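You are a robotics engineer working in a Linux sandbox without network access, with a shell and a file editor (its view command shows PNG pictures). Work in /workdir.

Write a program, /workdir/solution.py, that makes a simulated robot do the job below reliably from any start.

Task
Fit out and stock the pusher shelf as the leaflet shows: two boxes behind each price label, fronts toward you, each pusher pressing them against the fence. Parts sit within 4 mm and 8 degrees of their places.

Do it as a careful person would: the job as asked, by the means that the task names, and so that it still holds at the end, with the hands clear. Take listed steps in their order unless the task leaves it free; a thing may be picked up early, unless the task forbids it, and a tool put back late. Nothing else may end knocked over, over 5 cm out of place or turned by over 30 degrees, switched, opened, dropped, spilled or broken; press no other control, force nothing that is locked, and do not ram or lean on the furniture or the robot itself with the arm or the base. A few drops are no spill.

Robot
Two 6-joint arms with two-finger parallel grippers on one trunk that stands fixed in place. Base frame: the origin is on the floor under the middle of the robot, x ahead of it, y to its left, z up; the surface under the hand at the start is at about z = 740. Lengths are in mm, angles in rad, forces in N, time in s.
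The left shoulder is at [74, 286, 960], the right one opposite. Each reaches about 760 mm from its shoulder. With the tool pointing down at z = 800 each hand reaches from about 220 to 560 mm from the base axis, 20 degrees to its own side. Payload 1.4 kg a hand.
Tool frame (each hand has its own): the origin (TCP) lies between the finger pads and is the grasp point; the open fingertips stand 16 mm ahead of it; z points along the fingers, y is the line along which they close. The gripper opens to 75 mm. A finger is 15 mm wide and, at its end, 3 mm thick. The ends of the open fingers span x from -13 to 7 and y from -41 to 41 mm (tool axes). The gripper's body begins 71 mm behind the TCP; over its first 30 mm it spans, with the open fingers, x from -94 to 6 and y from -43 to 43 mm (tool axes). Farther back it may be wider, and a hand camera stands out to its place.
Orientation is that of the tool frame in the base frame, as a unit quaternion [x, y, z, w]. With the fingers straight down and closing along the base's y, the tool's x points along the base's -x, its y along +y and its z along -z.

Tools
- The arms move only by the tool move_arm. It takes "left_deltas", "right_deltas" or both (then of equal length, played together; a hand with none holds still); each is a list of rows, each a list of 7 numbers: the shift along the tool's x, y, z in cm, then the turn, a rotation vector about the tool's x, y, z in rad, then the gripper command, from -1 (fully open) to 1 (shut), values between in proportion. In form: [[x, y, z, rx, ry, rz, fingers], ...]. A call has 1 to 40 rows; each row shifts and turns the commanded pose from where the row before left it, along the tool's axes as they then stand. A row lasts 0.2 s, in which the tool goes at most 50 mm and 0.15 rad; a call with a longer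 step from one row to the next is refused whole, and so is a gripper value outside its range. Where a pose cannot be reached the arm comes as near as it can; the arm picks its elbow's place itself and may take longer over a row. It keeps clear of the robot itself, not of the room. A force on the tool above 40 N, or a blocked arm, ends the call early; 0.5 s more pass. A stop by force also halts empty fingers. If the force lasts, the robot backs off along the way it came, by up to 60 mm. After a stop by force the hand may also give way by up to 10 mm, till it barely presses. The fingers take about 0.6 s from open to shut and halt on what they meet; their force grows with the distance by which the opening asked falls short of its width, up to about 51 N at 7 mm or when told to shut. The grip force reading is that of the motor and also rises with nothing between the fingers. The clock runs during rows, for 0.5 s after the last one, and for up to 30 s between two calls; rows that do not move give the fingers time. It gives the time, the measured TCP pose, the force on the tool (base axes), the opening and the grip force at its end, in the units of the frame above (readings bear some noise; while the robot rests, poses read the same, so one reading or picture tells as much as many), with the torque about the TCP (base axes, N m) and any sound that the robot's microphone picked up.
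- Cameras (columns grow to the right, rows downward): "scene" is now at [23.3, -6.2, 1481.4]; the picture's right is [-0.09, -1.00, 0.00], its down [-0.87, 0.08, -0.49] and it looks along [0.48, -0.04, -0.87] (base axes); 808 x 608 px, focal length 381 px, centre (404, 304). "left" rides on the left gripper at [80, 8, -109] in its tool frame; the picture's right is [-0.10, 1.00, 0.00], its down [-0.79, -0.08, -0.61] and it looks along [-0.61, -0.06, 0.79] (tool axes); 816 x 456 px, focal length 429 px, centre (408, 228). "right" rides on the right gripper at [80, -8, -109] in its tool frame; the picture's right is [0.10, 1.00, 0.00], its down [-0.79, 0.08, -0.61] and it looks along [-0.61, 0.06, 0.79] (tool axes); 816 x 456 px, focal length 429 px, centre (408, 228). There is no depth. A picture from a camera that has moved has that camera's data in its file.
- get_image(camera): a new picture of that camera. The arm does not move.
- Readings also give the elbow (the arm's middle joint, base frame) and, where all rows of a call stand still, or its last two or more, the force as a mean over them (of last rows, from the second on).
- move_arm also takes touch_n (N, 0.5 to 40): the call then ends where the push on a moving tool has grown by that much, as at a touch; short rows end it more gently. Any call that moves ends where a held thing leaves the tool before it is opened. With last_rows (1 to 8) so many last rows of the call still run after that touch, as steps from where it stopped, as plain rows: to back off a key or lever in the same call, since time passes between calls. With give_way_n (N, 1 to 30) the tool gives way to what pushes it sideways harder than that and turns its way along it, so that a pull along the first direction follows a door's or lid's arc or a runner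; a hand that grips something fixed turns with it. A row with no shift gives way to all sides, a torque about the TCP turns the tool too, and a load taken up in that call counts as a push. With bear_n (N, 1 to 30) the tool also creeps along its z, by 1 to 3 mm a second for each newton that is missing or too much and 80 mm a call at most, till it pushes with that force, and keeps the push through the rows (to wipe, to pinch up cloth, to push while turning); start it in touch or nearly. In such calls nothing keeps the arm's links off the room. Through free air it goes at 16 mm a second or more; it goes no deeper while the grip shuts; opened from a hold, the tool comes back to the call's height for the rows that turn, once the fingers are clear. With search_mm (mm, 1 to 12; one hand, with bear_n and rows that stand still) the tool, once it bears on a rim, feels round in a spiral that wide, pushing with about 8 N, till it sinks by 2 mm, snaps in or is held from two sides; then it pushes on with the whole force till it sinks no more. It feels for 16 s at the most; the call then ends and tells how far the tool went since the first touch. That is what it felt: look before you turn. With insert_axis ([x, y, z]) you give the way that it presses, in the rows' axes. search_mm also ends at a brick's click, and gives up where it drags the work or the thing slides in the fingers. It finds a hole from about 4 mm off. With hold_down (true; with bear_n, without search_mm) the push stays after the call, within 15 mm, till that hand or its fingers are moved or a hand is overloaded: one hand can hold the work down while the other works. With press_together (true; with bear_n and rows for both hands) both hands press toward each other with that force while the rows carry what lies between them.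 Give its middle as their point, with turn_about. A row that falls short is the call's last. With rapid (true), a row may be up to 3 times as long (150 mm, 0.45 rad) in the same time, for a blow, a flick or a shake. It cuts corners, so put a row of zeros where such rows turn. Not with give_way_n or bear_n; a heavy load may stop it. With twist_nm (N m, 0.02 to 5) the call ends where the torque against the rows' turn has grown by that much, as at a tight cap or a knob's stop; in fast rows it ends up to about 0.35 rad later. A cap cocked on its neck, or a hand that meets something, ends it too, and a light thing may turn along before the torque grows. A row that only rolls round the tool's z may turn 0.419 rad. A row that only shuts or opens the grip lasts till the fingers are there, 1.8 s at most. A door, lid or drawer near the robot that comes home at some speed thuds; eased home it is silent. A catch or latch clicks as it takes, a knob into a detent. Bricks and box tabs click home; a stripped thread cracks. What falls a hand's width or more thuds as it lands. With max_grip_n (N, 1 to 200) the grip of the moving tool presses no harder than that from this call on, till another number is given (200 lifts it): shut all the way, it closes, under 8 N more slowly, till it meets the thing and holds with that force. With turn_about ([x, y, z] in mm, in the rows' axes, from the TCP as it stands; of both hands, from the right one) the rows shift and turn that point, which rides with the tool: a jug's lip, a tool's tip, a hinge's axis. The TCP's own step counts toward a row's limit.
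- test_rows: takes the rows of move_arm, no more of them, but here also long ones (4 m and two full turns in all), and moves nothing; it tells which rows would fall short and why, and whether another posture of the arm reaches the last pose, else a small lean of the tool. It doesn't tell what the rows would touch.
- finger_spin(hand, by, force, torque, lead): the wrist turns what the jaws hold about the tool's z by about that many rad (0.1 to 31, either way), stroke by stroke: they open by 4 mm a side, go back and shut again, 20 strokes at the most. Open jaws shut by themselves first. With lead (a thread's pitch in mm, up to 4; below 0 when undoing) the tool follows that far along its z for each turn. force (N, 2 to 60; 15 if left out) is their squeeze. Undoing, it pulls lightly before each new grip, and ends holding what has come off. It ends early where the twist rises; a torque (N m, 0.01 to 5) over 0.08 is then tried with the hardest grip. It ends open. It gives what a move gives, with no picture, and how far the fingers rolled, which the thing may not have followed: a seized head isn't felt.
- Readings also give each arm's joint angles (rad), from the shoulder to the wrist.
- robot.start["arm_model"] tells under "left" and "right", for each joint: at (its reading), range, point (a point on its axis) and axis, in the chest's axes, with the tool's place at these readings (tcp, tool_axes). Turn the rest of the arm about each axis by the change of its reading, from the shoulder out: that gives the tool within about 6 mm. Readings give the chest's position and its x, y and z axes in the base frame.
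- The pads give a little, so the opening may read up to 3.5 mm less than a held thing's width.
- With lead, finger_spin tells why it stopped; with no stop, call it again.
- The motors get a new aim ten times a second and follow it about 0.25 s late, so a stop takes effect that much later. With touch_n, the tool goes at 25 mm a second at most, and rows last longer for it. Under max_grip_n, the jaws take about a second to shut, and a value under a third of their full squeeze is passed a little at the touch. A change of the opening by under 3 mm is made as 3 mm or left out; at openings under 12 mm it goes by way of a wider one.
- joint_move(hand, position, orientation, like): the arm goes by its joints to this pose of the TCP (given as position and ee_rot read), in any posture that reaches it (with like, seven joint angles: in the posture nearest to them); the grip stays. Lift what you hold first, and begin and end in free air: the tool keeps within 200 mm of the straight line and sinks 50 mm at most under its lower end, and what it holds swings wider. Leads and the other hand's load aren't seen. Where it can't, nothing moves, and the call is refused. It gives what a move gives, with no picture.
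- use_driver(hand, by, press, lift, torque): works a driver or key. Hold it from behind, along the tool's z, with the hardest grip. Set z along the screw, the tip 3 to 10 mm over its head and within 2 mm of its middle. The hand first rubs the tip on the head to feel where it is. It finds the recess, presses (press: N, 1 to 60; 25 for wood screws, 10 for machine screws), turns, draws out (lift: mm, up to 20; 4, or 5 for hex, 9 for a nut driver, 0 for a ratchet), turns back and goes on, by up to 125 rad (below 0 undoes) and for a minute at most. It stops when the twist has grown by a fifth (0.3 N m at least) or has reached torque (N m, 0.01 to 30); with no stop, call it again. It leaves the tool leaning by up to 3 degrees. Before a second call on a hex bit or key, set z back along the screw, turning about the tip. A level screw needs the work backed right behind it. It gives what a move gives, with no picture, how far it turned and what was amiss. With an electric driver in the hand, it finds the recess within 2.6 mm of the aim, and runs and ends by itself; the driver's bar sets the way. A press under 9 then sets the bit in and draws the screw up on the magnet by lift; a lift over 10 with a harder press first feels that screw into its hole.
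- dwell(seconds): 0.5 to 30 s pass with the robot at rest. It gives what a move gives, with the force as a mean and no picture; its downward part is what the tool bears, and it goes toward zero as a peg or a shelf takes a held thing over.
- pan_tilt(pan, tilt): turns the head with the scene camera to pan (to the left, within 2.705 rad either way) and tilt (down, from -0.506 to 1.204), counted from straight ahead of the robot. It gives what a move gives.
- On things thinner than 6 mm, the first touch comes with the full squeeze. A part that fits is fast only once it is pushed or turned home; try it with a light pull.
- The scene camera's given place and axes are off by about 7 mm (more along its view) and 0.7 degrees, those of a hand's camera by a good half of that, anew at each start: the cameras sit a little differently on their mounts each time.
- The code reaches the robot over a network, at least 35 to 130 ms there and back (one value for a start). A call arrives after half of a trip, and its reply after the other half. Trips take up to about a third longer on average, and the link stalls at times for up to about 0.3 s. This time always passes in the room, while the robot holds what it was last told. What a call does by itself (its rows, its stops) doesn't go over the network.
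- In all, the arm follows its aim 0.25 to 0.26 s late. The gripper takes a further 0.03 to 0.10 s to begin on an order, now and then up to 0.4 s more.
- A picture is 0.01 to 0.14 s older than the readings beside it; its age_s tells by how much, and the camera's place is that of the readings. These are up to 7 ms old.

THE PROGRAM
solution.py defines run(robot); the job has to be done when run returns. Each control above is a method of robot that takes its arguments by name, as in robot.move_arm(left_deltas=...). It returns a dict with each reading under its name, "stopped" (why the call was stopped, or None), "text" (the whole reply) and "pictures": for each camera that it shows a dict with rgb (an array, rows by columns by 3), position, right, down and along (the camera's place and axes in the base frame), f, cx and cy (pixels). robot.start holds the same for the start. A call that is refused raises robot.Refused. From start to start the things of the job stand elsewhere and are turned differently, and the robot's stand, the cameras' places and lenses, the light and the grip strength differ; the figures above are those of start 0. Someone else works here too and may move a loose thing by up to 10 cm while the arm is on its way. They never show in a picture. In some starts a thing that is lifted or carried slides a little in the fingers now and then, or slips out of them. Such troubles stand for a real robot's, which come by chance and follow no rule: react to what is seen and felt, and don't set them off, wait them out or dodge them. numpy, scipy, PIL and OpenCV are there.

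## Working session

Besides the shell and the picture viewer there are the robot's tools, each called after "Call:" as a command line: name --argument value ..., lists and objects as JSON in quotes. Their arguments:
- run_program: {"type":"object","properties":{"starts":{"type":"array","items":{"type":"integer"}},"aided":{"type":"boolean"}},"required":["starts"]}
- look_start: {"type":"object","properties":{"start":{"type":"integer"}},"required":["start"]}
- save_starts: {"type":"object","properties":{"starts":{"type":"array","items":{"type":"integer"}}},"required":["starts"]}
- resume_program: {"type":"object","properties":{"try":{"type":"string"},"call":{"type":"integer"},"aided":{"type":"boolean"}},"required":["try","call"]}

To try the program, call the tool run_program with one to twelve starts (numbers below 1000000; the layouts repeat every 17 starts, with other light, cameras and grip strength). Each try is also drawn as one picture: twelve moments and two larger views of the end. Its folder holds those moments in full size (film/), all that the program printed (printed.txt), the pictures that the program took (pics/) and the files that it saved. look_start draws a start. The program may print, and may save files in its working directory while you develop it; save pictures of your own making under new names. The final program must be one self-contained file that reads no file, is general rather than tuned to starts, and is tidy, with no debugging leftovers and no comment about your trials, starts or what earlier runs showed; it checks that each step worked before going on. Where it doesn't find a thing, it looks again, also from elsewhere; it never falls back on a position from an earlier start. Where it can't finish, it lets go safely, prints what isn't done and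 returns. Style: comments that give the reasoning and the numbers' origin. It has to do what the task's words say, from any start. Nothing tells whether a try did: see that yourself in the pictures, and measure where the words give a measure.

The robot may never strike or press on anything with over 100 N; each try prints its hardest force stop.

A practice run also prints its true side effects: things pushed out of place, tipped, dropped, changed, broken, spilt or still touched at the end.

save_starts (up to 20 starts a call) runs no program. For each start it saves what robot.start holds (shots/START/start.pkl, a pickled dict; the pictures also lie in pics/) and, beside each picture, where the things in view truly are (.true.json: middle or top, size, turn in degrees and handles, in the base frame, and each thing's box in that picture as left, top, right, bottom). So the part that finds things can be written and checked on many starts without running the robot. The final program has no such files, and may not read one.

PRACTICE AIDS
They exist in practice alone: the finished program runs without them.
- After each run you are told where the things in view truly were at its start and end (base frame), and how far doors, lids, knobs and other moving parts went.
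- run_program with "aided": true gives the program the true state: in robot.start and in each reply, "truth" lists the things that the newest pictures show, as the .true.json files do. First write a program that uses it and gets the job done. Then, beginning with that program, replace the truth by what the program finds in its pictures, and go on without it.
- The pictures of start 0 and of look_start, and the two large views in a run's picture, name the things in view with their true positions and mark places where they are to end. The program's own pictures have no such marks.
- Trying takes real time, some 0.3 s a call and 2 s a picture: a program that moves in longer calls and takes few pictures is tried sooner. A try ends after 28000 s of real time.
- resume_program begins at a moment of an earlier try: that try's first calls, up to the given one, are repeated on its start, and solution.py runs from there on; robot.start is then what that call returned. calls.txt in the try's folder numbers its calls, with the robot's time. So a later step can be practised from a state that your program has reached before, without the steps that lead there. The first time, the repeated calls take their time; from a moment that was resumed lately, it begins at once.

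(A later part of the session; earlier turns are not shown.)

```bash
cd /workdir; ls; wc -l src/*.py dev/dbg.py dev/log.py; cat dev/build.sh; cat dev/range.sh; cat runs/024_start78/printed.txt | head -60
```

```text
bak
dev
pics
runs
shots
solution.py
src
start0
   149 src/a_geometry.py
   135 src/b_shapes.py
   288 src/c_vision.py
   248 src/d_arm.py
   372 src/e_planning.py
   297 src/f_finding.py
   576 src/g_job.py
    48 dev/dbg.py
    98 dev/log.py
  2211 total
#!/bin/bash
# usage: build.sh [extra files]  -> solution.py ; always refreshes dev/lib.py
cd /workdir
cat src/[a-z]_*.py > dev/lib.py
if [ -n "$1" ]; then cat dev/lib.py dev/dbg.py "$@" > solution.py; else cp dev/lib.py solution.py; fi
python3 -m py_compile solution.py && rm -rf __pycache__
f () 
{ 
    awk -v a=$2 -v b=$3 '{n=substr($1,2)+0} n>=a && n<=b' runs/$1/log.txt | sed 's/ sh0.*corr/ corr/; s/\[.stops so.*//' | cut -c1-170
}
front tea box: the tea has slipped out of the fingers
back tea box: the tea has slipped out of the fingers
back tea box: the tea is not where it was
back tea box: the tea is not where it was
back tea box: the tea is not where it was
back tea box: the tea is not where it was
back tea box: the tea is not where it was
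back tea box: the tea is not where it was
back tea box: the tea is not where it was
back tea box: the tea is not where it was
back tea box: the tea is not where it was
back tea box: the tea is not where it was
Not done: back tea box, release the rose pusher, release the tea pusher, release the plaster pusher
real 2257 cpu 490 calls 1414
```

```bash
cd /workdir; cat src/g_job.py
```

```text
# ------------------------------------------------------------------ handling

PARK = np.array([-0.85, -0.2, 1.8, 1.2, np.pi / 2, 0])      # out of the head camera's view of the table

# How things go in: the height of the rim above their seat, the height below which an end is surely
# in (the soft arm's readings sink up to 6 mm into what they press on), 1 if the ends go inside the
# rim and -1 if over it, and the pitch (degrees) that keeps one end above the rim as the other enters.
SEATS = {"divider": (12, 6.5, 1, 5.5), "fence": (12, 6.5, 1, 2.8), "strip": (17, 7.5, -1, 3.2),
         "rose": (54, 48.5, 1, 8), "tea": (54, 48.5, 1, 8), "plaster": (54, 48.5, 1, 13)}
MASS = {"divider": 0.06, "fence": 0.1, "strip": 0.06, "rose": 0.1, "tea": 0.1, "plaster": 0.05}
FREE_SIGHT = (0, -0.27), (0.9, 0.25)            # middle and half size of a hand picture's part without fingers
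MATCHED = 0.36                                  # edges that lie at random match up to about 0.3
SQUEEZE = {"rose": 30, "tea": 30, "plaster": 22}            # N; a plaster box caves in at about 37


class Entry:
    """The way of a held thing into its seat, one end first. Places are given by the foot of that
    leading end: along toward the end of its seat, aside and up, all from where it will rest."""

    def __init__(self, arm, seat):
        self.arm, self.seat = arm, seat
        self.rim, self.within, self.inward, self.pitch = SEATS[arm.held.kind]
        rooms = {}
        for self.end in (-1, 1):
            # The end on the camera's side is nearest to the wrist's axes and wanders least.
            rooms[self.end] = min(arm.room(self.at(-5, 0, self.rim + 4)), 0.12) + 0.01 * self.end * arm.grip[0, 0]
        self.end = max(rooms, key=rooms.get)

    def at(self, along, aside, up, level=False, yaw=0):
        """The tool's pose."""
        tip = self.end * self.arm.held.shape.high[0]
        return (shift(z=up) @ self.seat @ shift(tip + along * self.end * self.inward, aside) @ turn(2, yaw * DEG)
                @ turn(1, 0 if level else self.end * self.pitch * DEG) @ shift(-tip) @ inv(self.arm.grip))

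    def ends(self):
        """The places of the leading and of the trailing end."""
        thing = self.arm.held
        tips = np.outer([self.end, -self.end], [thing.shape.high[0], 0, 0])
        off = put(thing.T, tips) - put(self.seat, tips)
        return np.c_[(off @ self.seat[:3, :2]) * [self.end * self.inward, 1], off[:, 2]]

    def entered(self):
        """Whether each end is below the rim."""
        return self.ends()[:, 2] < self.within


class Worker:
    """The two arms at work in the world. One moves at a time; the other is parked."""

    def __init__(self, robot):
        self.robot, self.world = robot, None
        self.source = None                      # where the thing in hand was taken from the table
        self.arms = [Arm(robot, name) for name in SIDE]

    # ---- getting about

    def outline(self, arm):
        """Points on the hand and on what it holds, in the tool's axes."""
        points = hand_points(round(arm.opening))
        return np.vstack([points, put(arm.grip, own_points(arm.held.kind))]) if arm.held else points

    def travel(self, arm, q):
        way = route(arm, q, self.outline(arm), Relief(self.world.solids(without=arm.held)))
        check(way, "no clear way for the hand")
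        # The last leg is a move of its own, so that it starts from where the arm has really got to.
        for part in filter(None, (way[:-1], way[-1:])):
            stopped = arm.swing(*part)
            check(not stopped, stopped)

    def park(self, arms):
        for arm in arms:
            if np.abs(arm.q - PARK).max() > 0.15:
                self.travel(arm, PARK)

    def go(self, arm, T):
        self.park(other for other in self.arms if other is not arm)
        self.travel(arm, arm.joints_for(T))

    def glide(self, arm, *poses, step=15):
        stopped = arm.move(*poses, step=step)
        check(not stopped, stopped)

    def creep(self, arm, T, stages=3):
        """A short move in stages, each of which takes back what friction has bent the last one by."""
        start = arm.T
        for k in range(stages):
            self.glide(arm, blend(start, T, (k + 1) / stages), step=5)

    # ---- looking with the hand

    def sight(self, arm, wanted=None, reach=9):
        """Take a hand picture and learn from it. The view's `found` tells each thing's match and
        number of points."""
        world, picture, best = self.world, arm.look(), None
        before = {t: t.T for t in world.things if t is not arm.held and t is not world.leaflet}
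        if arm.held:
            arm.check_grip(picture)
        # A right fit rates about 0.6. One that rates less may have locked on the neighbours of the
        # shelf's many parallel lines, so a wider search follows.
        for wide in (False, True) if arm.calibrated else (True,):
            view = copy.copy(picture)
            for thing, T in before.items():
                thing.T, thing.C = T, None
            if wide:
                arm.place(view, doubt=25)
                aim_camera(view, [*before], world.things, *((24, [0]) if arm.calibrated else (75, np.arange(-9, 10, 3))))
            view.found = world.refine(view, [*before], wanted, reach)
            match, counts = np.array(list(view.found.values())).T
            view.match = match @ counts / counts.sum() if counts.sum() > 80 else 0
            if not best or view.match > best.match + 0.05:
                best, after = view, {t: t.T for t in before}
            if view.match > 0.55 or counts.sum() < 150:
                break
        for thing, T in after.items():
            thing.T = T
        if best.match > MATCHED:
            arm.learn(best)
        if arm.held:
            arm.held.T = arm.T @ arm.grip
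        return best

    def lookouts(self, arm, target, distances):
        """Tool poses, well above everything and within the table's width (there are walls beyond),
        from which the hand's camera sees the target."""
        T = looks_at(arm, target, distances)
        T = T[self.world.within(T[:, :3, 3], -400, 400, 560)]
        return T[Relief(self.world.solids()).gap(T, hand_points(75)[::3], WIDE) > 60]

    def nearer_arm(self, point):
        return self.arms[int(point[1] < 0)]

    def side_views(self, arm, thing):
        """Hand pictures of a thing, one after another, from about 35 degrees beside it and with as
        much of it in sight as can be."""
        T = self.lookouts(arm, put(thing.T, thing.shape.high * [0, 0, 0.5]), (260, 330))
        cameras = T @ arm.mount
        eyes = put(inv(thing.T), cameras[:, :3, 3])
        costs = np.abs(np.abs(eyes[:, 1]) / np.linalg.norm(eyes, axis=1) - 0.6) + np.abs(eyes[:, 0]) / 1000
        costs += np.linalg.norm(arm.joints_for(T) - arm.q, axis=1) / 20
        points = put(thing.T, block(*np.linspace(thing.shape.low, thing.shape.high, 3).T))
        P = put_all(inv(cameras), points)
        costs += (np.abs(P[..., :2] / P[..., 2:] - FREE_SIGHT[0]) > FREE_SIGHT[1]).any(2).mean(1)
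        others = [t for t in self.world.things if t is not thing]
        for k in np.argsort(costs)[:40]:
            depths = [t.shape.hit(put(inv(t.T), cameras[k, :3, 3]), (points - cameras[k, :3, 3]) @ t.T[:3, :3])[0]
                      for t in others]
            costs[k] += (np.min(depths, 0) < 1).mean() - 1
        for _ in range(min(len(T), 3)):
            k = costs.argmin()
            costs += 2 * (np.linalg.norm(eyes - eyes[k], axis=1) < 120)
            self.go(arm, T[k])
            yield self.sight(arm, None if thing.home else thing, 25)

    def inspect(self, thing):
        """Confirm where a loose thing stands and which way it faces."""
        if not thing.on_shelf and self.world.within(thing.T[:3, 3], FENCE_X - 6, 167, 179):     # it has dropped there
            thing.T = shift(z=DECK if thing.kind in LANES else FLOOR) @ thing.T
        thing.inspected = any(view.found[thing][0] > MATCHED and self.world.check_front(view, thing)
                              for view in self.side_views(self.nearer_arm(thing.T[:3, 3]), thing))
        if thing.inspected:
            self.world.note_ground(thing)
        return thing.inspected

    def search_around(self, point):
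        """Look down on a point of the table with a hand's camera, for the parts that are missing."""
        arm = self.nearer_arm(point)
        T = self.lookouts(arm, point, (380, 440))
        if len(T):
            self.go(arm, T[(T @ arm.mount)[:, 2, 3].argmax()])
            self.world.find_missing(Finder(self.sight(arm).halved()))

    def account_for_parts(self):
        """Make sure of every loose part: one that is overlooked could be run into."""
        world = self.world
        places = list(put(world.shelf.T, block((-100, 120), (0, 230, -230, 440, -440), [0])))
        for _ in range(40):
            unsure = [t for t in world.parts if not (t.home or t.inspected)]
            if unsure:
                thing = max(unsure, key=lambda t: t.T[1, 3])
                if not self.inspect(thing):
                    note("   NOT THERE", thing.kind, show(thing.T))
                    world.parts.remove(thing)
                    places.insert(0, thing.T[:3, 3])
            elif world.missing() and places:
                self.search_around(places.pop(0))
        check(not world.missing(), "not found standing on the table: " + ", ".join(world.missing()))

    def seated(self, arm, thing, seat):
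        """Whether a part that has just been let go sits in its seat, the right way round."""
        shown = False
        for view in self.side_views(arm, thing):
            thing.T, shown = seat, shown or view.found[thing][0] > 0.5
            if verdict := seating(view, thing, self.world.things, SEATS[thing.kind][0]):
                return verdict > 0 and self.world.check_front(view, thing) >= 0
        return shown

    def calibrate(self, arm):
        """Look at the shelf from five postures, each as unlike the earlier ones as can be."""
        T = self.lookouts(arm, put(self.world.shelf.T, np.array([40, 60 * arm.side, 20])), (280, 340))
        q = arm.joints_for(T)
        novelty, seen, matches = -np.linalg.norm(q - np.median(q, 0), axis=1), [], 0
        for k in range(5):
            seen.append(novelty.argmax())
            novelty = np.linalg.norm(q[:, None] - q[seen], axis=2).min(1)
            self.go(arm, T[seen[-1]])
            if k == 0:
                note("   fingers", arm.find_fingers())
            matches += self.sight(arm).match > MATCHED
        arm.calibrated = matches >= 4
        if not arm.calibrated:
            arm.forget()
            raise Trouble(f"the {arm.name} hand's pictures don't fit the shelf")

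    # ---- taking and leaving

    def take(self, arm, thing, grip, opening):
        arm.open_to(opening)
        for rise, least in ((2 * RISE, 0.2), (RISE, 0.32)):
            above, lean = hover(arm, thing.T @ grip.take, rise, astride=True)
            if np.isfinite(lean):
                self.go(arm, above)
                view = self.sight(arm, thing)
                check(view.found[thing][0] > least, f"the {thing.kind} is not where it was")
        T = thing.T @ grip.take
        arm.settle(hover(arm, T, RISE, astride=True)[0], 2, 1, 2)
        self.glide(arm, T)
        arm.settle(T)
        note("   at grip", tw(inv(arm.T) @ T), arm.room(T))
        check(arm.miss(T)[0] < 5, "the fingers met something")
        arm.open_to(0, max_grip_n=SQUEEZE.get(thing.kind, 200))
        arm.play(arm.still(2))
        check(-3.5 < arm.opening - grip.width < 2.5 + grip.span - grip.width, "the fingers missed")
        # The pads centre the thing and turn it flat; in their own plane it stays where it was.
        short = twist(untwist(inv(T) @ arm.T) * [1, 0, 1, 0, 1, 0])
        arm.hold(thing, inv(grip.T @ short), grip.release)
        arm.load = MASS[thing.kind]
        self.glide(arm, hover(arm, arm.T, RISE, astride=True)[0])
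        if grip.slant:
            arm.hold(thing, inv(grip.held_at(arm.opening) @ short), grip.release)

    def let_go(self, arm, rest):
        """Leave the held thing, which will come to rest at this pose."""
        arm.relax()
        arm.held.T, arm.held, arm.load = rest, None, 0.0
        arm.open_to(arm.release)
        self.glide(arm, hover(arm, arm.T, RISE)[0], step=10)

    def bring(self, arm, stop):
        """Carry the held thing to above a stop, and see there how it sits in the fingers."""
        for _ in range(3):
            grip = arm.grip
            self.go(arm, hover(arm, arm.tool_for(shift(stop.beyond) @ stop.T), stop.rise + RISE * arm.swung)[0])
            self.sight(arm)
            if arm.grip is grip or arm.swung:
                break

    def set_down(self, arm, stop):
        self.bring(arm, stop)
        T = arm.tool_for(stop.T)
        self.glide(arm, shift(z=6) @ T, step=10)
        arm.settle(shift(z=6) @ T, 1.5, 0.5, 2)
        self.glide(arm, shift(z=-9) @ T, step=4)
        rest = arm.T @ inv(T) @ stop.T
        self.let_go(arm, standing(*rest[:2, 3], yaw_of(rest)))

    def put_back(self, arm):
        """Set the held thing down on the table, if possible where it came from."""
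        planner = Planner([arm], arm.held, self.world.solids(without=arm.held), self.world.ground)
        stop = planner.resting_place(arm, arm.tool_for(pose()), self.source)
        check(stop, "no place to set it down")
        self.set_down(arm, stop)

    def put_below(self, arm):
        """The last resort: lower the held thing onto whatever lies below it."""
        thing, relief = arm.held, Relief(self.world.solids(without=arm.held))
        arm.move(shift(z=-relief.gap(arm.T, self.outline(arm))) @ arm.T, step=8)
        self.let_go(arm, standing(*thing.T[:2, 3], yaw_of(thing.T)))

    def seat_part(self, arm, stop):
        """Put a thin part in as a person would: one end first, pecking about until it drops below
        the rim; then along to the seat's end, which lines up the other end; then level."""
        entry, kind = Entry(arm, stop.T), arm.held.kind
        at, rim = entry.at, entry.rim
        asides = np.arange(-5, 5.1, 0.25)
        odds = np.exp(-0.5 * (asides / 1.8) ** 2)   # of the seat's lying there; it has 1.2 mm of play a side
        strays = [0]                            # by how much the joints' friction bends the way down
        for along in [-5] * 4 + [-8] * 6:
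            aside = asides[gaussian_filter(odds, 3).argmax()] - np.mean(strays)
            self.glide(arm, at(along, aside, rim + 4), step=12)
            arm.settle(at(along, aside, rim + 4), 0.6, 0.2, 2)
            self.glide(arm, at(along, aside, min(rim - 15, -1)), step=5)
            note("peck", along, aside, entry.ends().ravel())
            if entry.entered()[0]:
                break
            odds[np.abs(asides - entry.ends()[0, 1]) < 1.1] *= 0.2
            strays.append(entry.ends()[0, 1] - aside)
            arm.relax()
        check(entry.entered()[0], f"the {kind} did not find its way in")
        # The end stays pressed down meanwhile, or it climbs the wall that it is pushed against.
        # If it stops short of where the seat should end, it may only have stuck.
        along, aside, _ = entry.ends()[0]
        for _ in range(2):
            aim = max(along, 0) + 10
            self.glide(arm, at(aim, aside, min(rim - 12, 2)), step=4)
            note("slid", entry.ends().ravel())
            along = entry.ends()[0, 0]
            if 0.25 < along < aim - 5:
                break
        check(along < aim - 5, f"the {kind} did not meet the end of its seat")
        along += 2
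        self.glide(arm, at(along, aside, -2, True), step=2)
        note("down", entry.ends().ravel())
        # If the other end has caught on the rim, work it in: along, to and fro sideways, and down.
        for _ in range(2):
            if entry.ends()[:, 2].max() > 3.5:
                self.glide(arm, *(at(along, aside, -3, True, yaw) for yaw in (1.5, -1.5, 0)), step=2)
                note("pushed", entry.ends().ravel())
        # With one end in a slot it can't fall over, and a look tells more about the other end than
        # the readings do. The strip would fall off its rib, so it has to be in with both.
        _, asides, ups = entry.ends().T
        inside = entry.entered()[0] and ups[1] < rim if entry.inward > 0 else entry.entered().all() and abs(asides.mean()) < 4.5
        check(inside, f"the {kind} did not go down")

    def watch(self, arm):
        """Look at the held thing. To make up for a wide swing, the hand would have to lean onto its neighbours."""
        self.sight(arm)
        check(not arm.swung, f"the {arm.held.kind} has swung round in the fingers")

    def lower_box(self, arm, stop):
        """Lower a box between two dividers, which leave it 5 mm: one end first, then over to that
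        side, level, and back to the middle. A box that catches turns in the fingers, which the
        readings don't show, so the camera watches."""
        entry, kind, off = Entry(arm, stop.T), arm.held.kind, 0
        at, rim = entry.at, entry.rim
        for _ in range(4):
            self.glide(arm, at(off - 8, 0, rim + 12), step=12)
            self.creep(arm, at(off - 8, 0, rim - 12))
            self.watch(arm)
            note("peck", off - 8, 0, entry.ends().ravel())
            if entry.entered()[0]:
                self.creep(arm, at(off + 3, 0, rim - 11), 2)
                self.creep(arm, at(off + 3, 0, rim - 15, True), 2)
                self.watch(arm)
                note("levelled", entry.ends().ravel())
                if entry.entered().all():
                    break
            off += 5 if entry.entered()[0] else -5
            arm.relax()
            self.glide(arm, shift(z=20) @ arm.T)
        else:
            raise Trouble(f"the {kind} box did not find its way in")
        self.creep(arm, at(off, 0, 10, True), 2)
        if arm.room(shift(z=10) @ stop.end @ inv(arm.grip)) > 0.05:
            entry.seat = stop.end
            self.glide(arm, at(off, 0, 9, True), step=6)
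        arm.settle(at(off, 0, 7, True), 1, 0.5, 2)
        self.glide(arm, at(off, 0, -5, True), step=4)
        self.sight(arm)
        note("down", entry.ends().ravel())
        check(entry.ends()[:, 2].max() < 8, f"the {kind} box did not go all the way down")

    def plan(self, things, goals):
        """The cheapest first carry toward a goal for any of these things: its planner, hand, grip and stop."""
        world, plans = self.world, []
        for thing in things:
            planner = Planner(self.arms, thing, world.solids(without=thing), world.ground)
            if leg := planner.first_leg(goals, min([plan[0] for plan in plans], default=np.inf)):
                plans.append((leg[0], planner, *leg[1:]))
        check(plans, "none is within reach")
        return min(plans, key=lambda plan: plan[0])[1:]

    def carry(self, kind, goals, home):
        """Bring a loose thing of this kind to one of the goals, or at least a stage nearer.
        One that lies askew on the shelf goes first."""
        loose = [t for t in self.world.parts if t.kind == kind and not t.home]
        planner, arm, grip, stop = self.plan([t for t in loose if t.on_shelf] or loose, goals)
        thing = planner.thing
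        note("leg", arm.name, kind, show(thing.T), show(grip.T), grip.slant, "goal" if stop in goals else "relay", show(stop.T))
        if not thing.on_shelf:
            self.source = thing.T
        try:
            self.take(arm, thing, grip, planner.opening(arm, grip)[0])
            if stop not in goals:
                return self.set_down(arm, stop)
            self.bring(arm, stop)
            check(not arm.swung, f"the {kind} has swung round in the fingers")
            if kind in LANES:
                self.lower_box(arm, stop)
                thing.home = home
                # One that leans toward the robot falls back on its foot.
                middle = put(thing.T, thing.shape.low * [0, 1, 0]) + thing.shape.high[1] * self.world.shelf.T[:3, 0]
                self.let_go(arm, standing(*middle[:2], yaw_of(stop.T), TABLE + DECK))
                view = self.sight(arm, thing)
                note("placed", view.found[thing], tw(inv(stop.end) @ thing.T))
            else:
                self.seat_part(arm, stop)
                thing.home = home
                self.let_go(arm, stop.T)
                check(self.seated(arm, thing, stop.T), f"the {kind} does not sit right")
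        except Trouble:
            thing.home, thing.inspected = None, False
            arm.mishaps[grip] += 1
            raise

    def shove(self, lane, distance, overrun):
        """Move a pusher by this distance with shut fingers."""
        world, pusher = self.world, self.world.pushers[lane]
        fixed = Relief(STAND + solids_of(t for t in world.things if t is not pusher and t not in world.boxes_in(lane)))
        plan = Planner(self.arms, pusher, world.solids(without=pusher), world.ground).shove(distance, overrun, fixed)
        check(plan, "the pusher is out of reach")
        arm, start, mark = plan
        along = world.shelf.T[:3, 0] * np.sign(distance)
        arm.open_to(0)
        self.go(arm, hover(arm, start, 35)[0])
        self.sight(arm)
        self.glide(arm, start)
        arm.settle(start, 1.5, 1, 2)
        for _ in range(4):
            self.glide(arm, mark, step=12)
            note("shove", arm.name, tw(inv(pose(mark[:3, 3])) @ pose(arm.T[:3, 3]))[:3], arm.force)
            if (mark - arm.T)[:3, 3] @ along < 2:
                break
        if distance > 0:
            arm.relax()
        pusher.T = world.pusher_at(lane, PUSHER_LOCK if distance > 0 else stocked_travel(lane))
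        self.glide(arm, pose(-12 * along) @ arm.T, hover(arm, pose(-12 * along) @ arm.T, 35)[0])


def stocked_travel(lane):
    """How far back two boxes that stand against the fence hold their pusher."""
    return FENCE_FACE + 4 * SHAPES[lane].high[1] - SHAPES["pusher"].low[0] - PUSHER_X


# ------------------------------------------------------------------ the job

class Job(Worker):

    head_error = pose()                         # the head camera's true pose in its given one

    def filled(self, home):
        return any(t.home == home for t in self.world.parts)

    def stock(self, lane, home):
        world = self.world
        for box in world.parts:
            # One that has slipped out of the fingers into its place may stay there.
            T = inv(world.shelf.T) @ box.T
            if box.kind == lane and box.on_shelf and not box.home and abs(T[1, 3] - LANES[lane]) < 6 and T[1, 0] < -0.99:
                box.home = home
                return
        backs = [put(inv(world.shelf.T) @ t.T, t.shape.corners)[:, 0].max() for t in world.boxes_in(lane)]
        # The fingers pass above the fence, but need 14 mm between two boxes.
        self.carry(lane, lane_goals(world.shelf, lane, max(backs, default=FENCE_FACE - 11) + 14), home)

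    def release(self, lane):
        """Pull a pusher off its lock, and see that it has pressed the boxes against the fence.
        Print on the lids passes for edges, so the back box has to match better there than where it was."""
        world = self.world
        back, _, _ = moving = [*world.boxes_in(lane), world.pushers[lane]]
        stayed = [Thing(t.kind, t.T, spread(1, 0.5)) for t in moving]
        others = [t for t in world.things if t not in moving]
        self.shove(lane, -18, -20)
        world.close_up(lane)
        for view in self.side_views(self.nearer_arm(back.T[:3, 3]), back):
            (match, count), rival = view.found[back], fit(view, stayed, others + stayed, (2, 1.2, 0.7))[0][0]
            note("released", match, count, rival)
            if count > 30 and match > max(rival + 0.1, 0.42):
                return
        for thing, old in zip(moving, stayed):
            thing.T = old.T
        raise Trouble("the boxes have not moved up to the fence")

    def stages_left(self):
        """What the leaflet shows and is not done yet, stage by stage: the names of each stage's
        steps, and what does them. Within a stage the order is free."""
        world = self.world

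        def fitting(kind, seats):
            return {name: functools.partial(self.carry, kind, seat_goals(world.shelf, kind, y), name)
                    for name, y in seats.items() if not self.filled(name)}

        # The middle lane comes first, while the hand can still lean over the outer ones.
        rows = [{f"{row} {lane} box": functools.partial(self.stock, lane, f"{row} {lane} box")
                 for lane in ("tea", "plaster", "rose") if not self.filled(f"{row} {lane} box")}
                for row in ("front", "back")]
        unfilled = [lane for lane in LANES if len(world.boxes_in(lane)) < 2]
        locks = {f"lock the {lane} pusher": functools.partial(self.shove, lane, PUSHER_LOCK + 2 - world.travel(lane), 4)
                 for lane in unfilled if world.travel(lane) < PUSHER_LOCK - 6}
        releases = {f"release the {lane} pusher": functools.partial(self.release, lane)
                    for lane in LANES if lane in unfilled or world.travel(lane) > stocked_travel(lane) + 4}
        stages = [fitting("divider", {f"divider {k + 1}": y for k, y in enumerate(POCKET_YS)}),
                  fitting("fence", {"fence": 0}), fitting("strip", {"price strip": 0}), locks, *rows, releases]
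        return list(filter(None, stages))

    def survey(self):
        self.park(self.arms)
        view = View(self.robot.get_image(camera="scene")["pictures"]["scene"])
        view.T, view.C = view.given @ self.head_error, spread(2, 0.2) if self.world else view.C
        view.hidden = view.cover(STAND[:1] + [s for arm in self.arms for s in arm.solids()], 3)
        finder = Finder(view)
        self.world = self.world or World(finder)
        self.world.survey(finder)
        self.head_error = inv(view.given) @ view.T
        return view

    def find_shelf(self):
        """The first look. With the head straight and tilted by 1 rad, the whole table is in view."""
        for arm in self.arms:
            arm.swing(PARK)
        for pan, tilt in ((0, 1.0), (0.2, 0.85), (-0.2, 0.85), (0, 1.15), (0, 0.7)):
            self.robot.pan_tilt(pan=pan, tilt=tilt)
            with contextlib.suppress(Trouble):
                self.survey()
                break
        check(self.world, "the shelf and its leaflet are not in sight")
        self.robot.pan_tilt(pan=0, tilt=1.0)

    def look_round(self):
        for arm in self.arms:
            if not arm.calibrated:
                self.calibrate(arm)
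        self.survey()
        self.account_for_parts()

    def recover(self, last):
        """Put back what a hand holds, and lift the hands clear."""
        for arm in self.arms:
            if arm.held and last:
                self.put_below(arm)
            elif arm.held:
                arm.relax()
                arm.move(hover(arm, arm.T, RISE)[0])
                self.put_back(arm)
            elif np.abs(arm.q - PARK).max() > 0.15:
                arm.relax()
                arm.open_to(max(arm.opening + 10, 20))
                arm.move(hover(arm, arm.T, RISE)[0])

    def attempt(self, name, action):
        """Whether an action has worked. After trouble, the hands are made free for the next one."""
        for k in range(5):
            try:
                self.recover(k == 4) if k else action()
                return k == 0
            except (Trouble, self.robot.Refused) as trouble:
                print(f"{name}: {trouble}")
        return False

    def work(self):
        """Each round looks afresh and takes a step of the first stage that is not done, so one that
        has failed is tried again. One that keeps failing lets the others of its stage go first."""
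        self.find_shelf()
        tries = collections.Counter()
        while max(tries.values(), default=0) < 12 and not any(arm.held for arm in self.arms):
            if not self.attempt("looking round", self.look_round):
                tries["looking round"] += 4
            elif stages := self.stages_left():
                name = min(stages[0], key=lambda name: tries[name] // 5)
                note("STEP", name)
                tries[name] += 1
                self.attempt(name, stages[0][name])
            else:
                return


def run(robot):
    job = Job(robot)
    try:
        job.work()
        job.park(job.arms)
    except (Trouble, robot.Refused) as trouble:
        print(f"Stopped: {trouble}")
    left = [name for stage in job.stages_left() for name in stage] if job.world else ["everything"]
    print("Not done: " + ", ".join(left) if left else "The shelf is fitted out and stocked.")
```

```bash
cd /workdir; cat src/a_geometry.py src/b_shapes.py src/d_arm.py
```

```text
"""Fit out and stock the pusher shelf.

The leaflet's steps: four dividers, the fence, the price strip, the pushers back until they lock,
a first row of boxes, a second row, and the pushers let forward against the boxes.

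The parts fit with about 1 mm of play while the arms' readings are off by up to 10 mm and
6 degrees, so everything rests on matching the edges of known shapes in the pictures. The shelf
is the reference: each arm learns its own errors from looks at it.
Lengths are in mm. A pose is a 4x4 matrix; a twist is a shift followed by a rotation vector.
"""
import collections
import contextlib
import copy
import functools
import itertools

import cv2
import numpy as np
from scipy.ndimage import binary_erosion, gaussian_filter, maximum_filter
from scipy.spatial import ConvexHull
from scipy.spatial.transform import Rotation

DEG = np.pi / 180
TABLE = 740.0                                   # height of the table top
SIDE = {"left": 1, "right": -1}


# ------------------------------------------------------------------ poses

def pose(p=(0, 0, 0), R=np.eye(3)):
    p, R = np.asarray(p, float), np.asarray(R, float)
    T = np.zeros(np.broadcast_shapes(p.shape[:-1], R.shape[:-2]) + (4, 4))
    T[..., :3, :3], T[..., :3, 3], T[..., 3, 3] = R, p, 1
    return T


def shift(x=0, y=0, z=0):
    return pose(np.stack(np.broadcast_arrays(x, y, z), -1))


def turn(axis, angle):
    """Rotation about x, y or z (0, 1, 2); the angle may be an array."""
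    T = pose(np.zeros(np.shape(angle) + (3,)))
    i, j = (axis + 1) % 3, (axis + 2) % 3
    T[..., i, i] = T[..., j, j] = np.cos(angle)
    T[..., j, i], T[..., i, j] = np.sin(angle), -np.sin(angle)
    return T


def inv(T):
    R = np.swapaxes(T[..., :3, :3], -1, -2)
    return pose(-(R @ T[..., :3, 3:])[..., 0], R)


def put(T, points):
    return points @ T[:3, :3].T + T[:3, 3]


def put_all(poses, points):
    return points @ np.swapaxes(poses[..., :3, :3], -1, -2) + poses[..., None, :3, 3]


def twist(v):
    return pose(v[:3], Rotation.from_rotvec(v[3:]).as_matrix())


def untwist(T):
    return np.r_[T[:3, 3], Rotation.from_matrix(T[:3, :3]).as_rotvec()]


def blend(A, B, share):
    return A @ twist(untwist(inv(A) @ B) * share)


def spread(mm, degrees):
    """Covariance of a twist from its standard deviations."""
    return np.diag(np.r_[np.broadcast_to(mm, 3), np.broadcast_to(degrees, 3) * DEG] ** 2)


def standing(x, y, yaw, z=TABLE):
    return shift(x, y, z) @ turn(2, yaw)


def yaw_of(T):
    return np.arctan2(T[..., 1, 0], T[..., 0, 0])


DOWN = turn(1, np.pi)                           # fingers down, closing along y


# ------------------------------------------------------------------ arm kinematics
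# Link lengths and ranges are those of robot.start["arm_model"], without its locked third joint.

Q_LOW = np.array([-2.58, -1.535, 0.24, -1.535, 0.035, -2.059])   # the elbow is straight at 0.24
Q_HIGH = np.array([3.01, 2.059, 3.054, 1.535, 3.106, 2.059])
UPPER_ARM, FOREARM, ELBOW_BEND = 264.0, np.hypot(245, 60), np.arctan2(60, 245)
WRIST_DROP = 74.0
TCP = np.array([44.0, 0, 166.3])                # from the wrist's last two axes, in tool axes


def links(side, q):
    """Poses of shoulder, elbow, wrist and tool for the joint angles q."""
    q = np.moveaxis(np.asarray(q, float), -1, 0)
    shoulder = shift(60, 300 * side, 960) @ turn(2, -side * q[0]) @ shift(x=20) @ turn(1, q[1])
    elbow = shoulder @ shift(z=UPPER_ARM) @ turn(1, q[2] - np.pi / 2)
    wrist = elbow @ shift(245, 0, 60) @ turn(1, q[3] - np.pi / 2)
    tool = (wrist @ shift(z=-WRIST_DROP) @ turn(0, side * (q[4] - np.pi / 2))
            @ turn(2, side * q[5]) @ DOWN @ shift(*TCP))
    return shoulder, elbow, wrist, tool


def solve_joints(side, T):
    """Joint angles for tool poses, elbow up. Out of reach the elbow falls below its range."""
    w = (T @ np.r_[-TCP, 1])[..., :3] - [60, 300 * side, 960]
    swing = np.arctan2(w[..., 1], w[..., 0])
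    M = turn(2, -swing) @ T @ DOWN
    pitch = np.arctan2(M[..., 0, 2], M[..., 2, 2])
    r = np.hypot(w[..., 0], w[..., 1]) - 20 + WRIST_DROP * np.sin(pitch)
    z = w[..., 2] + WRIST_DROP * np.cos(pitch)
    d = np.hypot(r, z)
    inner = np.clip((UPPER_ARM ** 2 + FOREARM ** 2 - d * d) / (2 * UPPER_ARM * FOREARM), -1, 1)
    bend = np.pi - np.arccos(inner)
    lift = np.arctan2(r, z) - np.arctan2(FOREARM * np.sin(bend), UPPER_ARM + FOREARM * np.cos(bend))
    elbow = bend + ELBOW_BEND - np.maximum(d - UPPER_ARM - FOREARM, 0) / 100
    return np.stack([-side * swing, lift, elbow, pitch + np.pi - lift - elbow,
                     np.pi / 2 - side * np.arcsin(np.clip(M[..., 1, 2], -1, 1)),
                     side * np.arctan2(M[..., 1, 0], M[..., 1, 1])], -1)


def joint_room(q):
    """Angle left to the nearest joint limit. A nearly straight elbow steers badly."""
    room = np.minimum(q - Q_LOW, Q_HIGH - q)
    return np.minimum(room.min(-1), room[..., 2] - 0.25)


def gravity_torques(side, q, load):
    """Torques (N m) on the joints from estimated link masses and the load (kg) in the fingers."""
    shoulder, elbow, wrist, tool = links(side, q)
    s, e, w, t = (T[..., :3, 3] for T in (shoulder, elbow, wrist, tool))
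    hand = (tool @ [-40, 0, -110, 1])[..., :3]
    masses = [(1.2, (s + e) / 2), (1.0, (e + w) / 2), (0.4, w), (0.9, hand), (load, t)]
    pivot = (wrist @ [0, 0, -WRIST_DROP, 1])[..., :3]
    joints = [(s, shoulder[..., :3, 1]), (e, shoulder[..., :3, 1]), (w, shoulder[..., :3, 1]),
              (pivot, side * wrist[..., :3, 0])]
    torques = np.zeros(np.shape(q))
    for k, (point, axis) in enumerate(joints):
        lever = sum(m * (c - point) for m, c in masses[min(k, 3):])
        torques[..., k + 1] = 9.81e-3 * (lever[..., 0] * axis[..., 1] - lever[..., 1] * axis[..., 0])
    return torques


# ------------------------------------------------------------------ shapes

def block(x, y, z):
    return np.array(list(itertools.product(x, y, z)), float)


def across(outline, y):
    """Prism from an outline in x and z."""
    return np.array([(x, side, z) for x, z in outline for side in y], float)


class Shape:
    """A union of convex solids, each given by its corners. Faces of one tint that lie flush
    show no edge between them."""

    def __init__(self, solids, tints=None):
        planes, first, edges, tint, count = [], [], [], [], 0
        for k, corners in enumerate(solids):
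            faces = ConvexHull(corners).equations
            faces = faces[np.unique(faces.round(4) + 0.0, axis=0, return_index=True)[1]]
            on = (np.abs(corners @ faces[:, :3].T + faces[:, 3]) < 1e-3).astype(int)
            edges += list(np.argwhere(np.triu(on @ on.T >= 2, 1)) + count)
            first.append(len(planes))
            planes += list(faces)
            tint += [tints[k] if tints else 0] * len(faces)
            count += len(corners)
        self.solids, self.corners = solids, np.vstack(solids)
        self.planes, self.first, self.edges, self.tint = map(np.array, (planes, first, edges, tint))
        spans = np.abs(np.diff(self.corners[self.edges], axis=1)[:, 0])
        self.lengthwise = spans[:, 0] > 0.9 * np.linalg.norm(spans, axis=1)
        self.owner = np.searchsorted(self.first, np.arange(len(planes)), "right") - 1
        self.low, self.high = self.corners.min(0), self.corners.max(0)

    def hit(self, origin, rays):
        """How far along each ray the shape is met (inf: not at all), and on which face."""
        depth, face = np.full(len(rays), np.inf), np.zeros(len(rays), int)
        a, b = ((bound - origin) / (rays + 1e-12) for bound in (self.low - 1, self.high + 1))
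        near = np.nonzero(np.minimum(a, b).max(1) < np.maximum(a, b).min(1))[0]
        if len(near):
            slope = rays[near] @ self.planes[:, :3].T + 1e-12
            reach = -(self.planes[:, :3] @ origin + self.planes[:, 3]) / slope
            inward = np.where(slope < 0, reach, -np.inf)
            enter = np.maximum.reduceat(inward, self.first, 1)
            leave = np.minimum.reduceat(np.where(slope > 0, reach, np.inf), self.first, 1)
            enter[(enter > leave) | (enter < 0)] = np.inf
            depth[near] = enter.min(1)
            face[near] = np.where(self.owner == enter.argmin(1)[:, None], inward, -np.inf).argmax(1)
        return depth, face


# The kit's measures come from fitting these shapes to close pictures from all sides.
# Shelf axes: x away from the robot, y to the left, the origin on the table.
FLOOR, DECK = 10.0, 22.0                        # heights of the slots' floor and of the lanes
POCKET_X, POCKET_YS = 74, (163, 37, -89, -163)
FENCE_X, RIB_X = -19.2, -41.15
FENCE_FACE = FENCE_X + 1.8                      # where the boxes' fronts end up
LANES = {"rose": 100, "tea": -26, "plaster": -126}   # as the price labels read from the left
PRINTED = ("strip", *LANES)                     # the things that have a front
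PUSHER_X, PUSHER_LOCK = -7.65, 134.5            # its plate at rest, and its way to the lock


def shelf_shape():
    wide, high = (-179.2, 179.2), (FLOOR, DECK)
    solids = [block((-48, 166.7), wide, (0, FLOOR)),
              block((RIB_X - 1, RIB_X + 1), (-160, 160), (FLOOR, 26.8))]
    solids += [block(x, wide, high) for x in ((-31.2, -26.4), (-12, -9.1), (156.7, 166.7))]
    solids += [block((-26.4, -12), (170.6 * s, 179.2 * s), high) for s in (-1, 1)]
    rims = [wide[1]] + [y + 9.4 * s for y in POCKET_YS for s in (1, -1)] + [wide[0]]
    solids += [block((-9.1, 156.7), rims[k:k + 2], high) for k in range(0, 10, 2)]
    tracks = [block((-7, 153.7), (y - 5.9, y + 5.9), (DECK - 1, DECK + 0.05)) for y in LANES.values()]
    return Shape(solids + tracks, [0] * len(solids) + [1] * 3)


def pusher_shape():
    angles = (np.arange(8) + 0.5) * np.pi / 4
    spring = across(np.c_[15.45 + 12.1 * np.cos(angles), 39.5 + 12.1 * np.sin(angles)], (-10, 10))
    return Shape([block((-2.35, 2.35), (-21.4, 21.4), (23, 93.7)),
                  block((2.35, 31.35), (-15.9, 15.9), (23, 26.8)), spring], [0, 0, 1])


def slab(length, thickness, z):
    return block((-length / 2, length / 2), (-thickness / 2, thickness / 2), z)


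# Loose things stand on z = 0 with their length along x; a printed front faces their -y.
SHAPES = {
    "shelf": shelf_shape(),
    "pusher": pusher_shape(),
    "leaflet": Shape([np.array([(x, y + back, z) for x in (-211, 211) for back in (0, 1)
                                for y, z in ((-84.4, 1), (66, 263))], float)]),
    "divider": Shape([slab(163, 16, (0, 12)),
                      across([(-80, 12), (80, 12), (80, 50), (66, 66), (-66, 66), (-80, 50)],
                             (-1.45, 1.45))]),
    "fence": Shape([slab(340, 12, (0, 12)), slab(340, 3.6, (12, 46))]),
    "strip": Shape([slab(328, 10.8, (0, 30))]),
    "rose": Shape([slab(118, 42, (0, 82))]),
    "tea": Shape([slab(118, 42, (0, 82))]),
    "plaster": Shape([slab(66, 40, (0, 90))]),
}

# Sections of a finger from the tip up: z, x range, y range outward from the pad's tip.
FINGER = [(14.8, (-5.6, 6.5), (0, 2.8)), (-12.1, (-29.3, 6.6), (0.8, 7.5)),
          (-48, (-52, 6.8), (1.9, 22.3)), (-63, (-92, 6.8), (2.3, 22.5))]


def finger_solids(opening):
    solids = []
    for s in (-1, 1):
        rings = [block(x, s * (opening / 2 + np.array(y)), [z]) for z, x, y in FINGER]
        solids += [np.vstack(rings[k:k + 2]) for k in range(3)]
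    return solids


def hand_solids(opening):
    """Fingers, their slides, the gripper's body, its motor and the camera on its stick."""
    half = opening / 2 + 23
    return finger_solids(opening) + [
        block((-94, 7), (-half, half), (-72, -54)), block((-94, 6), (-43, 43), (-101, -71)),
        block((-78, -10), (-34, 34), (-170, -101)), block((-10, 75), (-14, 14), (-128, -112)),
        block((68, 108), (-24, 24), (-140, -98))]


class Thing:
    """A shape at a pose T. C is the covariance of a twist in its own axes; None: it is fixed."""

    def __init__(self, kind, T, C=None, shape=None):
        self.kind, self.T, self.C, self.shape = kind, T, C, shape or SHAPES[kind]
        self.home = None                        # the step that has put it in its place
        self.inspected = False                  # whether a hand's camera has confirmed place and front

    @property
    def on_shelf(self):
        return self.T[2, 3] > TABLE + FLOOR / 2


# ------------------------------------------------------------------ the arms

class Trouble(Exception):
    """A step went wrong in a way that a fresh look and another try may mend."""


def check(condition, trouble):
    if not condition:
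        raise Trouble(trouble)


class Arm:
    """One arm, steered by its true poses. Its errors are learnt with a Kalman filter: the seat of
    its base (6 numbers), joint offsets (6), sag per torque (6) and the camera's seat (6)."""

    SAG = np.array([0, 0.06, 0.12, 1.0, 1.0, 0]) * DEG          # usual values, per N m
    SCATTER = spread(0.5, 0.15)                                 # what the model leaves unexplained
    DRIFT = np.diag(np.r_[[0.4] * 3, np.zeros(6), [0.1 * DEG] * 3, np.zeros(12)] ** 2)   # with each swing

    def __init__(self, robot, name):
        self.robot, self.name, self.side = robot, name, SIDE[name]
        self.held, self.grip, self.likeness = None, None, None  # a thing, its pose in the tool, its looks
        self.gripped, self.release = 0.0, 0.0                   # the openings that hold it and let it go
        self.swung = False                                      # whether it hangs loosely in the fingers
        self.load = 0.0                                         # kg
        self.mishaps = collections.Counter()                    # per grip, so that retries vary
        self.strain = np.zeros(6)                               # by how much moves have fallen short
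        self.forget()
        self.take(robot.start)
        self.fingers = -1.0
        self.mount = inv(self.read) @ View(robot.start["pictures"][name]).given

    def forget(self):
        """Start from the errors that the robot's description leads one to expect."""
        self.calibrated = False
        self.x = np.r_[np.zeros(12), self.SAG, np.zeros(6)]
        self.P = np.diag(np.r_[[12] * 3, [0.7 * DEG] * 3, np.array([1, 1, 1, 3, 3, 3]) * DEG,
                               0.7 * self.SAG + 1e-5, 3, 3, 5, [0.3 * DEG] * 3] ** 2)

    def take(self, reply):
        """Note the readings. The joint angles tell the tool's turn more finely than ee_rot."""
        angles = np.delete(reply[self.name + "_joint angles"], 2)
        self.read = pose(reply[self.name + "_position"], links(self.side, angles)[3][:3, :3])
        self.q = solve_joints(self.side, self.read)
        self.opening = reply[self.name + "_gripper_width"]
        self.force = np.array(reply[self.name + "_contact_force"])
        self.text, self.stopped = reply["text"], reply["stopped"]

    def base(self, x):
        seat = shift(60, 300 * self.side, 900)
        return seat @ twist(x[:6]) @ inv(seat)

    def joint_errors(self, q, x):
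        return x[6:12] + x[12:18] * gravity_torques(self.side, q, self.load)

    def true_links(self, q, x=None):
        x = self.x if x is None else x
        return [self.base(x) @ T for T in links(self.side, q + self.joint_errors(q, x))]

    @property
    def T(self):
        """The tool's true pose."""
        return self.true_links(self.q)[3]

    @property
    def camera_seat(self):
        return self.mount @ twist(self.x[18:])

    def joints_for(self, T):
        """The readings at which the tool is truly at T."""
        q = solve_joints(self.side, inv(self.base(self.x)) @ T)
        return q - self.joint_errors(q - self.x[6:12], self.x)

    def room(self, T):
        return joint_room(self.joints_for(T))

    def solids(self):
        """Rough hulls of the whole arm, for masking it in pictures."""
        *joints, tool = self.true_links(self.q)
        ball = block(*[(-48, 48)] * 3)
        balls = [put(T, ball) for T in joints + [tool @ shift(*-TCP)]]
        return ([np.vstack(balls[k:k + 2]) for k in range(3)]
                + [put(tool, s) for s in hand_solids(self.opening)])

    # ---- learning

    def place(self, view, doubt=0):
        """Give a hand picture the pose and covariance that follow from what is known of the arm."""
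        def camera(x):
            return self.true_links(q, x)[3] @ self.mount @ twist(x[18:])

        q = solve_joints(self.side, view.given @ inv(self.mount))
        view.T, view.P = camera(self.x), self.P + doubt * self.DRIFT
        view.slopes = np.array([untwist(inv(view.T) @ camera(self.x + d)) for d in 1e-5 * np.eye(24)]).T * 1e5
        view.C = view.slopes @ view.P @ view.slopes.T + self.SCATTER
        view.expected = view.T, view.C

    def look(self):
        view = View(self.robot.get_image(camera=self.name)["pictures"][self.name])
        self.place(view)
        tool = view.T @ inv(self.camera_seat)
        view.hidden = view.cover([put(tool, s) for s in hand_solids(self.opening)[:8]], 4)
        return view

    def learn(self, view):
        """Take over what a fit against the shelf has told about the camera's pose."""
        T0, C0 = view.expected
        gain = view.P @ view.slopes.T @ np.linalg.inv(C0)
        self.x = self.x + gain @ untwist(inv(T0) @ view.T)
        self.P = view.P - gain @ (C0 - view.C) @ gain.T

    def find_fingers(self):
        """Learn the camera's seat from the fingers' outline. Returns how well that matched."""
        view = self.look()
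        view.hidden[:] = False
        view.hidden[335:] = True                # below this row the slides join the outline
        # The fingers are the darkest thing in sight; clipping the rest removes its edges.
        view.T = self.camera_seat
        inside = view.cover(finger_solids(self.opening)) & ~view.hidden
        view.image = np.minimum(view.image, 1.7 * np.percentile(view.image[inside], 60))
        fingers = Thing("fingers", pose(), shape=Shape(finger_solids(self.opening)))
        T0, view.C = view.T, self.P[18:, 18:].copy()
        C0 = view.C
        for widths in ((20, 14, 10, 7, 5, 3), (2, 1.2, 0.7)):
            # Wide rounds only bring the outline near; the covariance must not hold them back.
            view.C = C0 * (25 if widths[0] > 2 else 1)
            match = fit(view, [fingers], [fingers], widths, outline_only=True)[0][0]
        if match > 0.45:
            C = view.C + spread(0.2, 0.05)
            gain = self.P[:, 18:] @ np.linalg.inv(C0)
            self.x = self.x + gain @ untwist(inv(T0) @ view.T)
            self.P = self.P - gain @ (C0 - C) @ gain.T
        return match

    def hold(self, thing, grip, release):
        """Note that the fingers hold a thing at this pose in the tool, and how it looks there."""
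        self.held, self.grip, self.release, self.gripped, self.swung = thing, grip, release, self.opening, False
        self.likeness = Likeness(self.look(), self.camera_seat, thing.shape, grip, self.opening)
        note("   bias", "opening", self.opening)

    def check_grip(self, view):
        """Follow a slide of the held thing, if it is larger than the scatter of what is seen."""
        likeness, seen = self.likeness.follow(view)
        corners = self.held.shape.corners
        moved = np.linalg.norm(put(seen, corners) - put(self.grip, corners), axis=1).max()
        note("   slide", tw(seen @ inv(self.likeness.grip))[[0, 2, 4]], moved, likeness)
        if likeness > 0.3 and moved > (1.5 if self.held.kind in LANES else 0.035 * corners.max()):
            self.grip = seen
        self.swung |= likeness < 0.3 or abs(self.turned()) > 12 * DEG
        self.held.T = self.T @ self.grip

    def turned(self):
        """The angle by which the held thing has turned between the pads."""
        return untwist(self.grip @ inv(self.likeness.grip))[4]

    def tool_for(self, T):
        """The tool's pose that leaves the held thing at T. One that hangs loosely turns back by
        itself as it is set down."""
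        return T @ inv(turn(1, -self.turned() * self.swung) @ self.grip)

    # ---- moving

    def rows_through(self, readings, step):
        """Rows that lead from the first reading through the others, at most `step` mm each."""
        rows, (at, *readings) = [], readings
        for T in readings:
            v = untwist(inv(at) @ T)
            n = int(max(np.linalg.norm(v[:3]) / step, np.linalg.norm(v[3:]) / 0.14)) + 1
            for k in range(n):
                along = twist(v * k / n)[:3, :3].T @ v[:3]
                rows.append([*(along / n / 10), *(v[3:] / n), self.fingers])
            at = T
        return rows

    def play(self, rows, **options):
        rows = [[float(number) for number in row] for row in rows]
        for k in range(0, len(rows), 40):
            self.take(self.robot.move_arm(**{self.name + "_deltas": rows[k:k + 40]}, **options))
            if thing := self.held:
                thing.T = self.T @ self.grip
                if self.opening < 0.5 * self.gripped:
                    self.held, self.load = None, 0.0
                    thing.T = standing(*thing.T[:2, 3], yaw_of(thing.T))
                    thing.home, thing.inspected = None, False
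                    raise Trouble(f"the {thing.kind} has slipped out of the fingers")
            if self.stopped:
                break
        return self.stopped

    def still(self, count=1):
        return [[0, 0, 0, 0, 0, 0, self.fingers]] * count

    def move(self, *poses, step=30, **options):
        """Straight moves through true poses. Returns why it stopped early, or None."""
        q = self.joints_for(np.array(poses))
        check(joint_room(q).min() > -0.02, "the way leads out of reach")
        readings = [self.read, *links(self.side, q)[3]]
        stopped = self.play(self.rows_through(readings, step), **options)
        self.strain = np.zeros(6) if stopped else self.strain + untwist(inv(self.read) @ readings[-1])
        return stopped

    def relax(self):
        """Take back what the moves since the last `settle` have fallen short by, so that the tool
        no longer presses on what stopped it."""
        self.play(self.rows_through([self.read, self.read @ twist(-self.strain)], 10))
        self.strain = np.zeros(6)

    def swing(self, *postures):
        """Move evenly in the joints, which stays within their ranges. The arm trails its aim by a
        quarter of a second, so it waits two rows at each corner lest it cut it."""
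        readings, q = [self.read], self.q
        self.P = self.P + self.DRIFT
        for goal in postures:
            between = q + (goal - q) * np.linspace(0, 1, 60)[:, None]
            T = links(self.side, between)[3]
            steps = [untwist(d) for d in inv(T[:-1]) @ T[1:]]
            rows = sum(max(np.linalg.norm(v[:3]) / 42, np.linalg.norm(v[3:]) / 0.125) for v in steps)
            n = int(rows) + 1
            readings += list(links(self.side, q + (goal - q) * np.r_[1:n + 1, n, n][:, None] / n)[3])
            q = goal
        return self.play(self.rows_through(readings[:-2], 49)) or self.rest()

    def rest(self):
        """Wait until the tool stands still: after a swing the joints may still be catching up."""
        for _ in range(6):
            before = self.read
            if self.play(self.still()) or np.abs(self.read - before).max() < 0.5:
                break
            note("   RESTING", np.abs(self.read - before).max())
        return self.stopped

    def miss(self, T):
        """How far the tool is from T: mm and degrees."""
        v = untwist(inv(self.T) @ T)
        return np.linalg.norm(v[:3]), np.linalg.norm(v[3:]) / DEG

    def settle(self, T, mm=0.7, degrees=0.3, tries=4):
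        """Friction leaves the tool short of its command; add the rest until it is there."""
        for _ in range(tries):
            if np.all(np.less(self.miss(T), (mm, degrees))) or self.move(T):
                break
        self.strain = np.zeros(6)

    def open_to(self, width, **options):
        self.fingers = float(np.clip(1 - width / 37.5, -1, 1))
        return self.play(self.still(2), **options)
```

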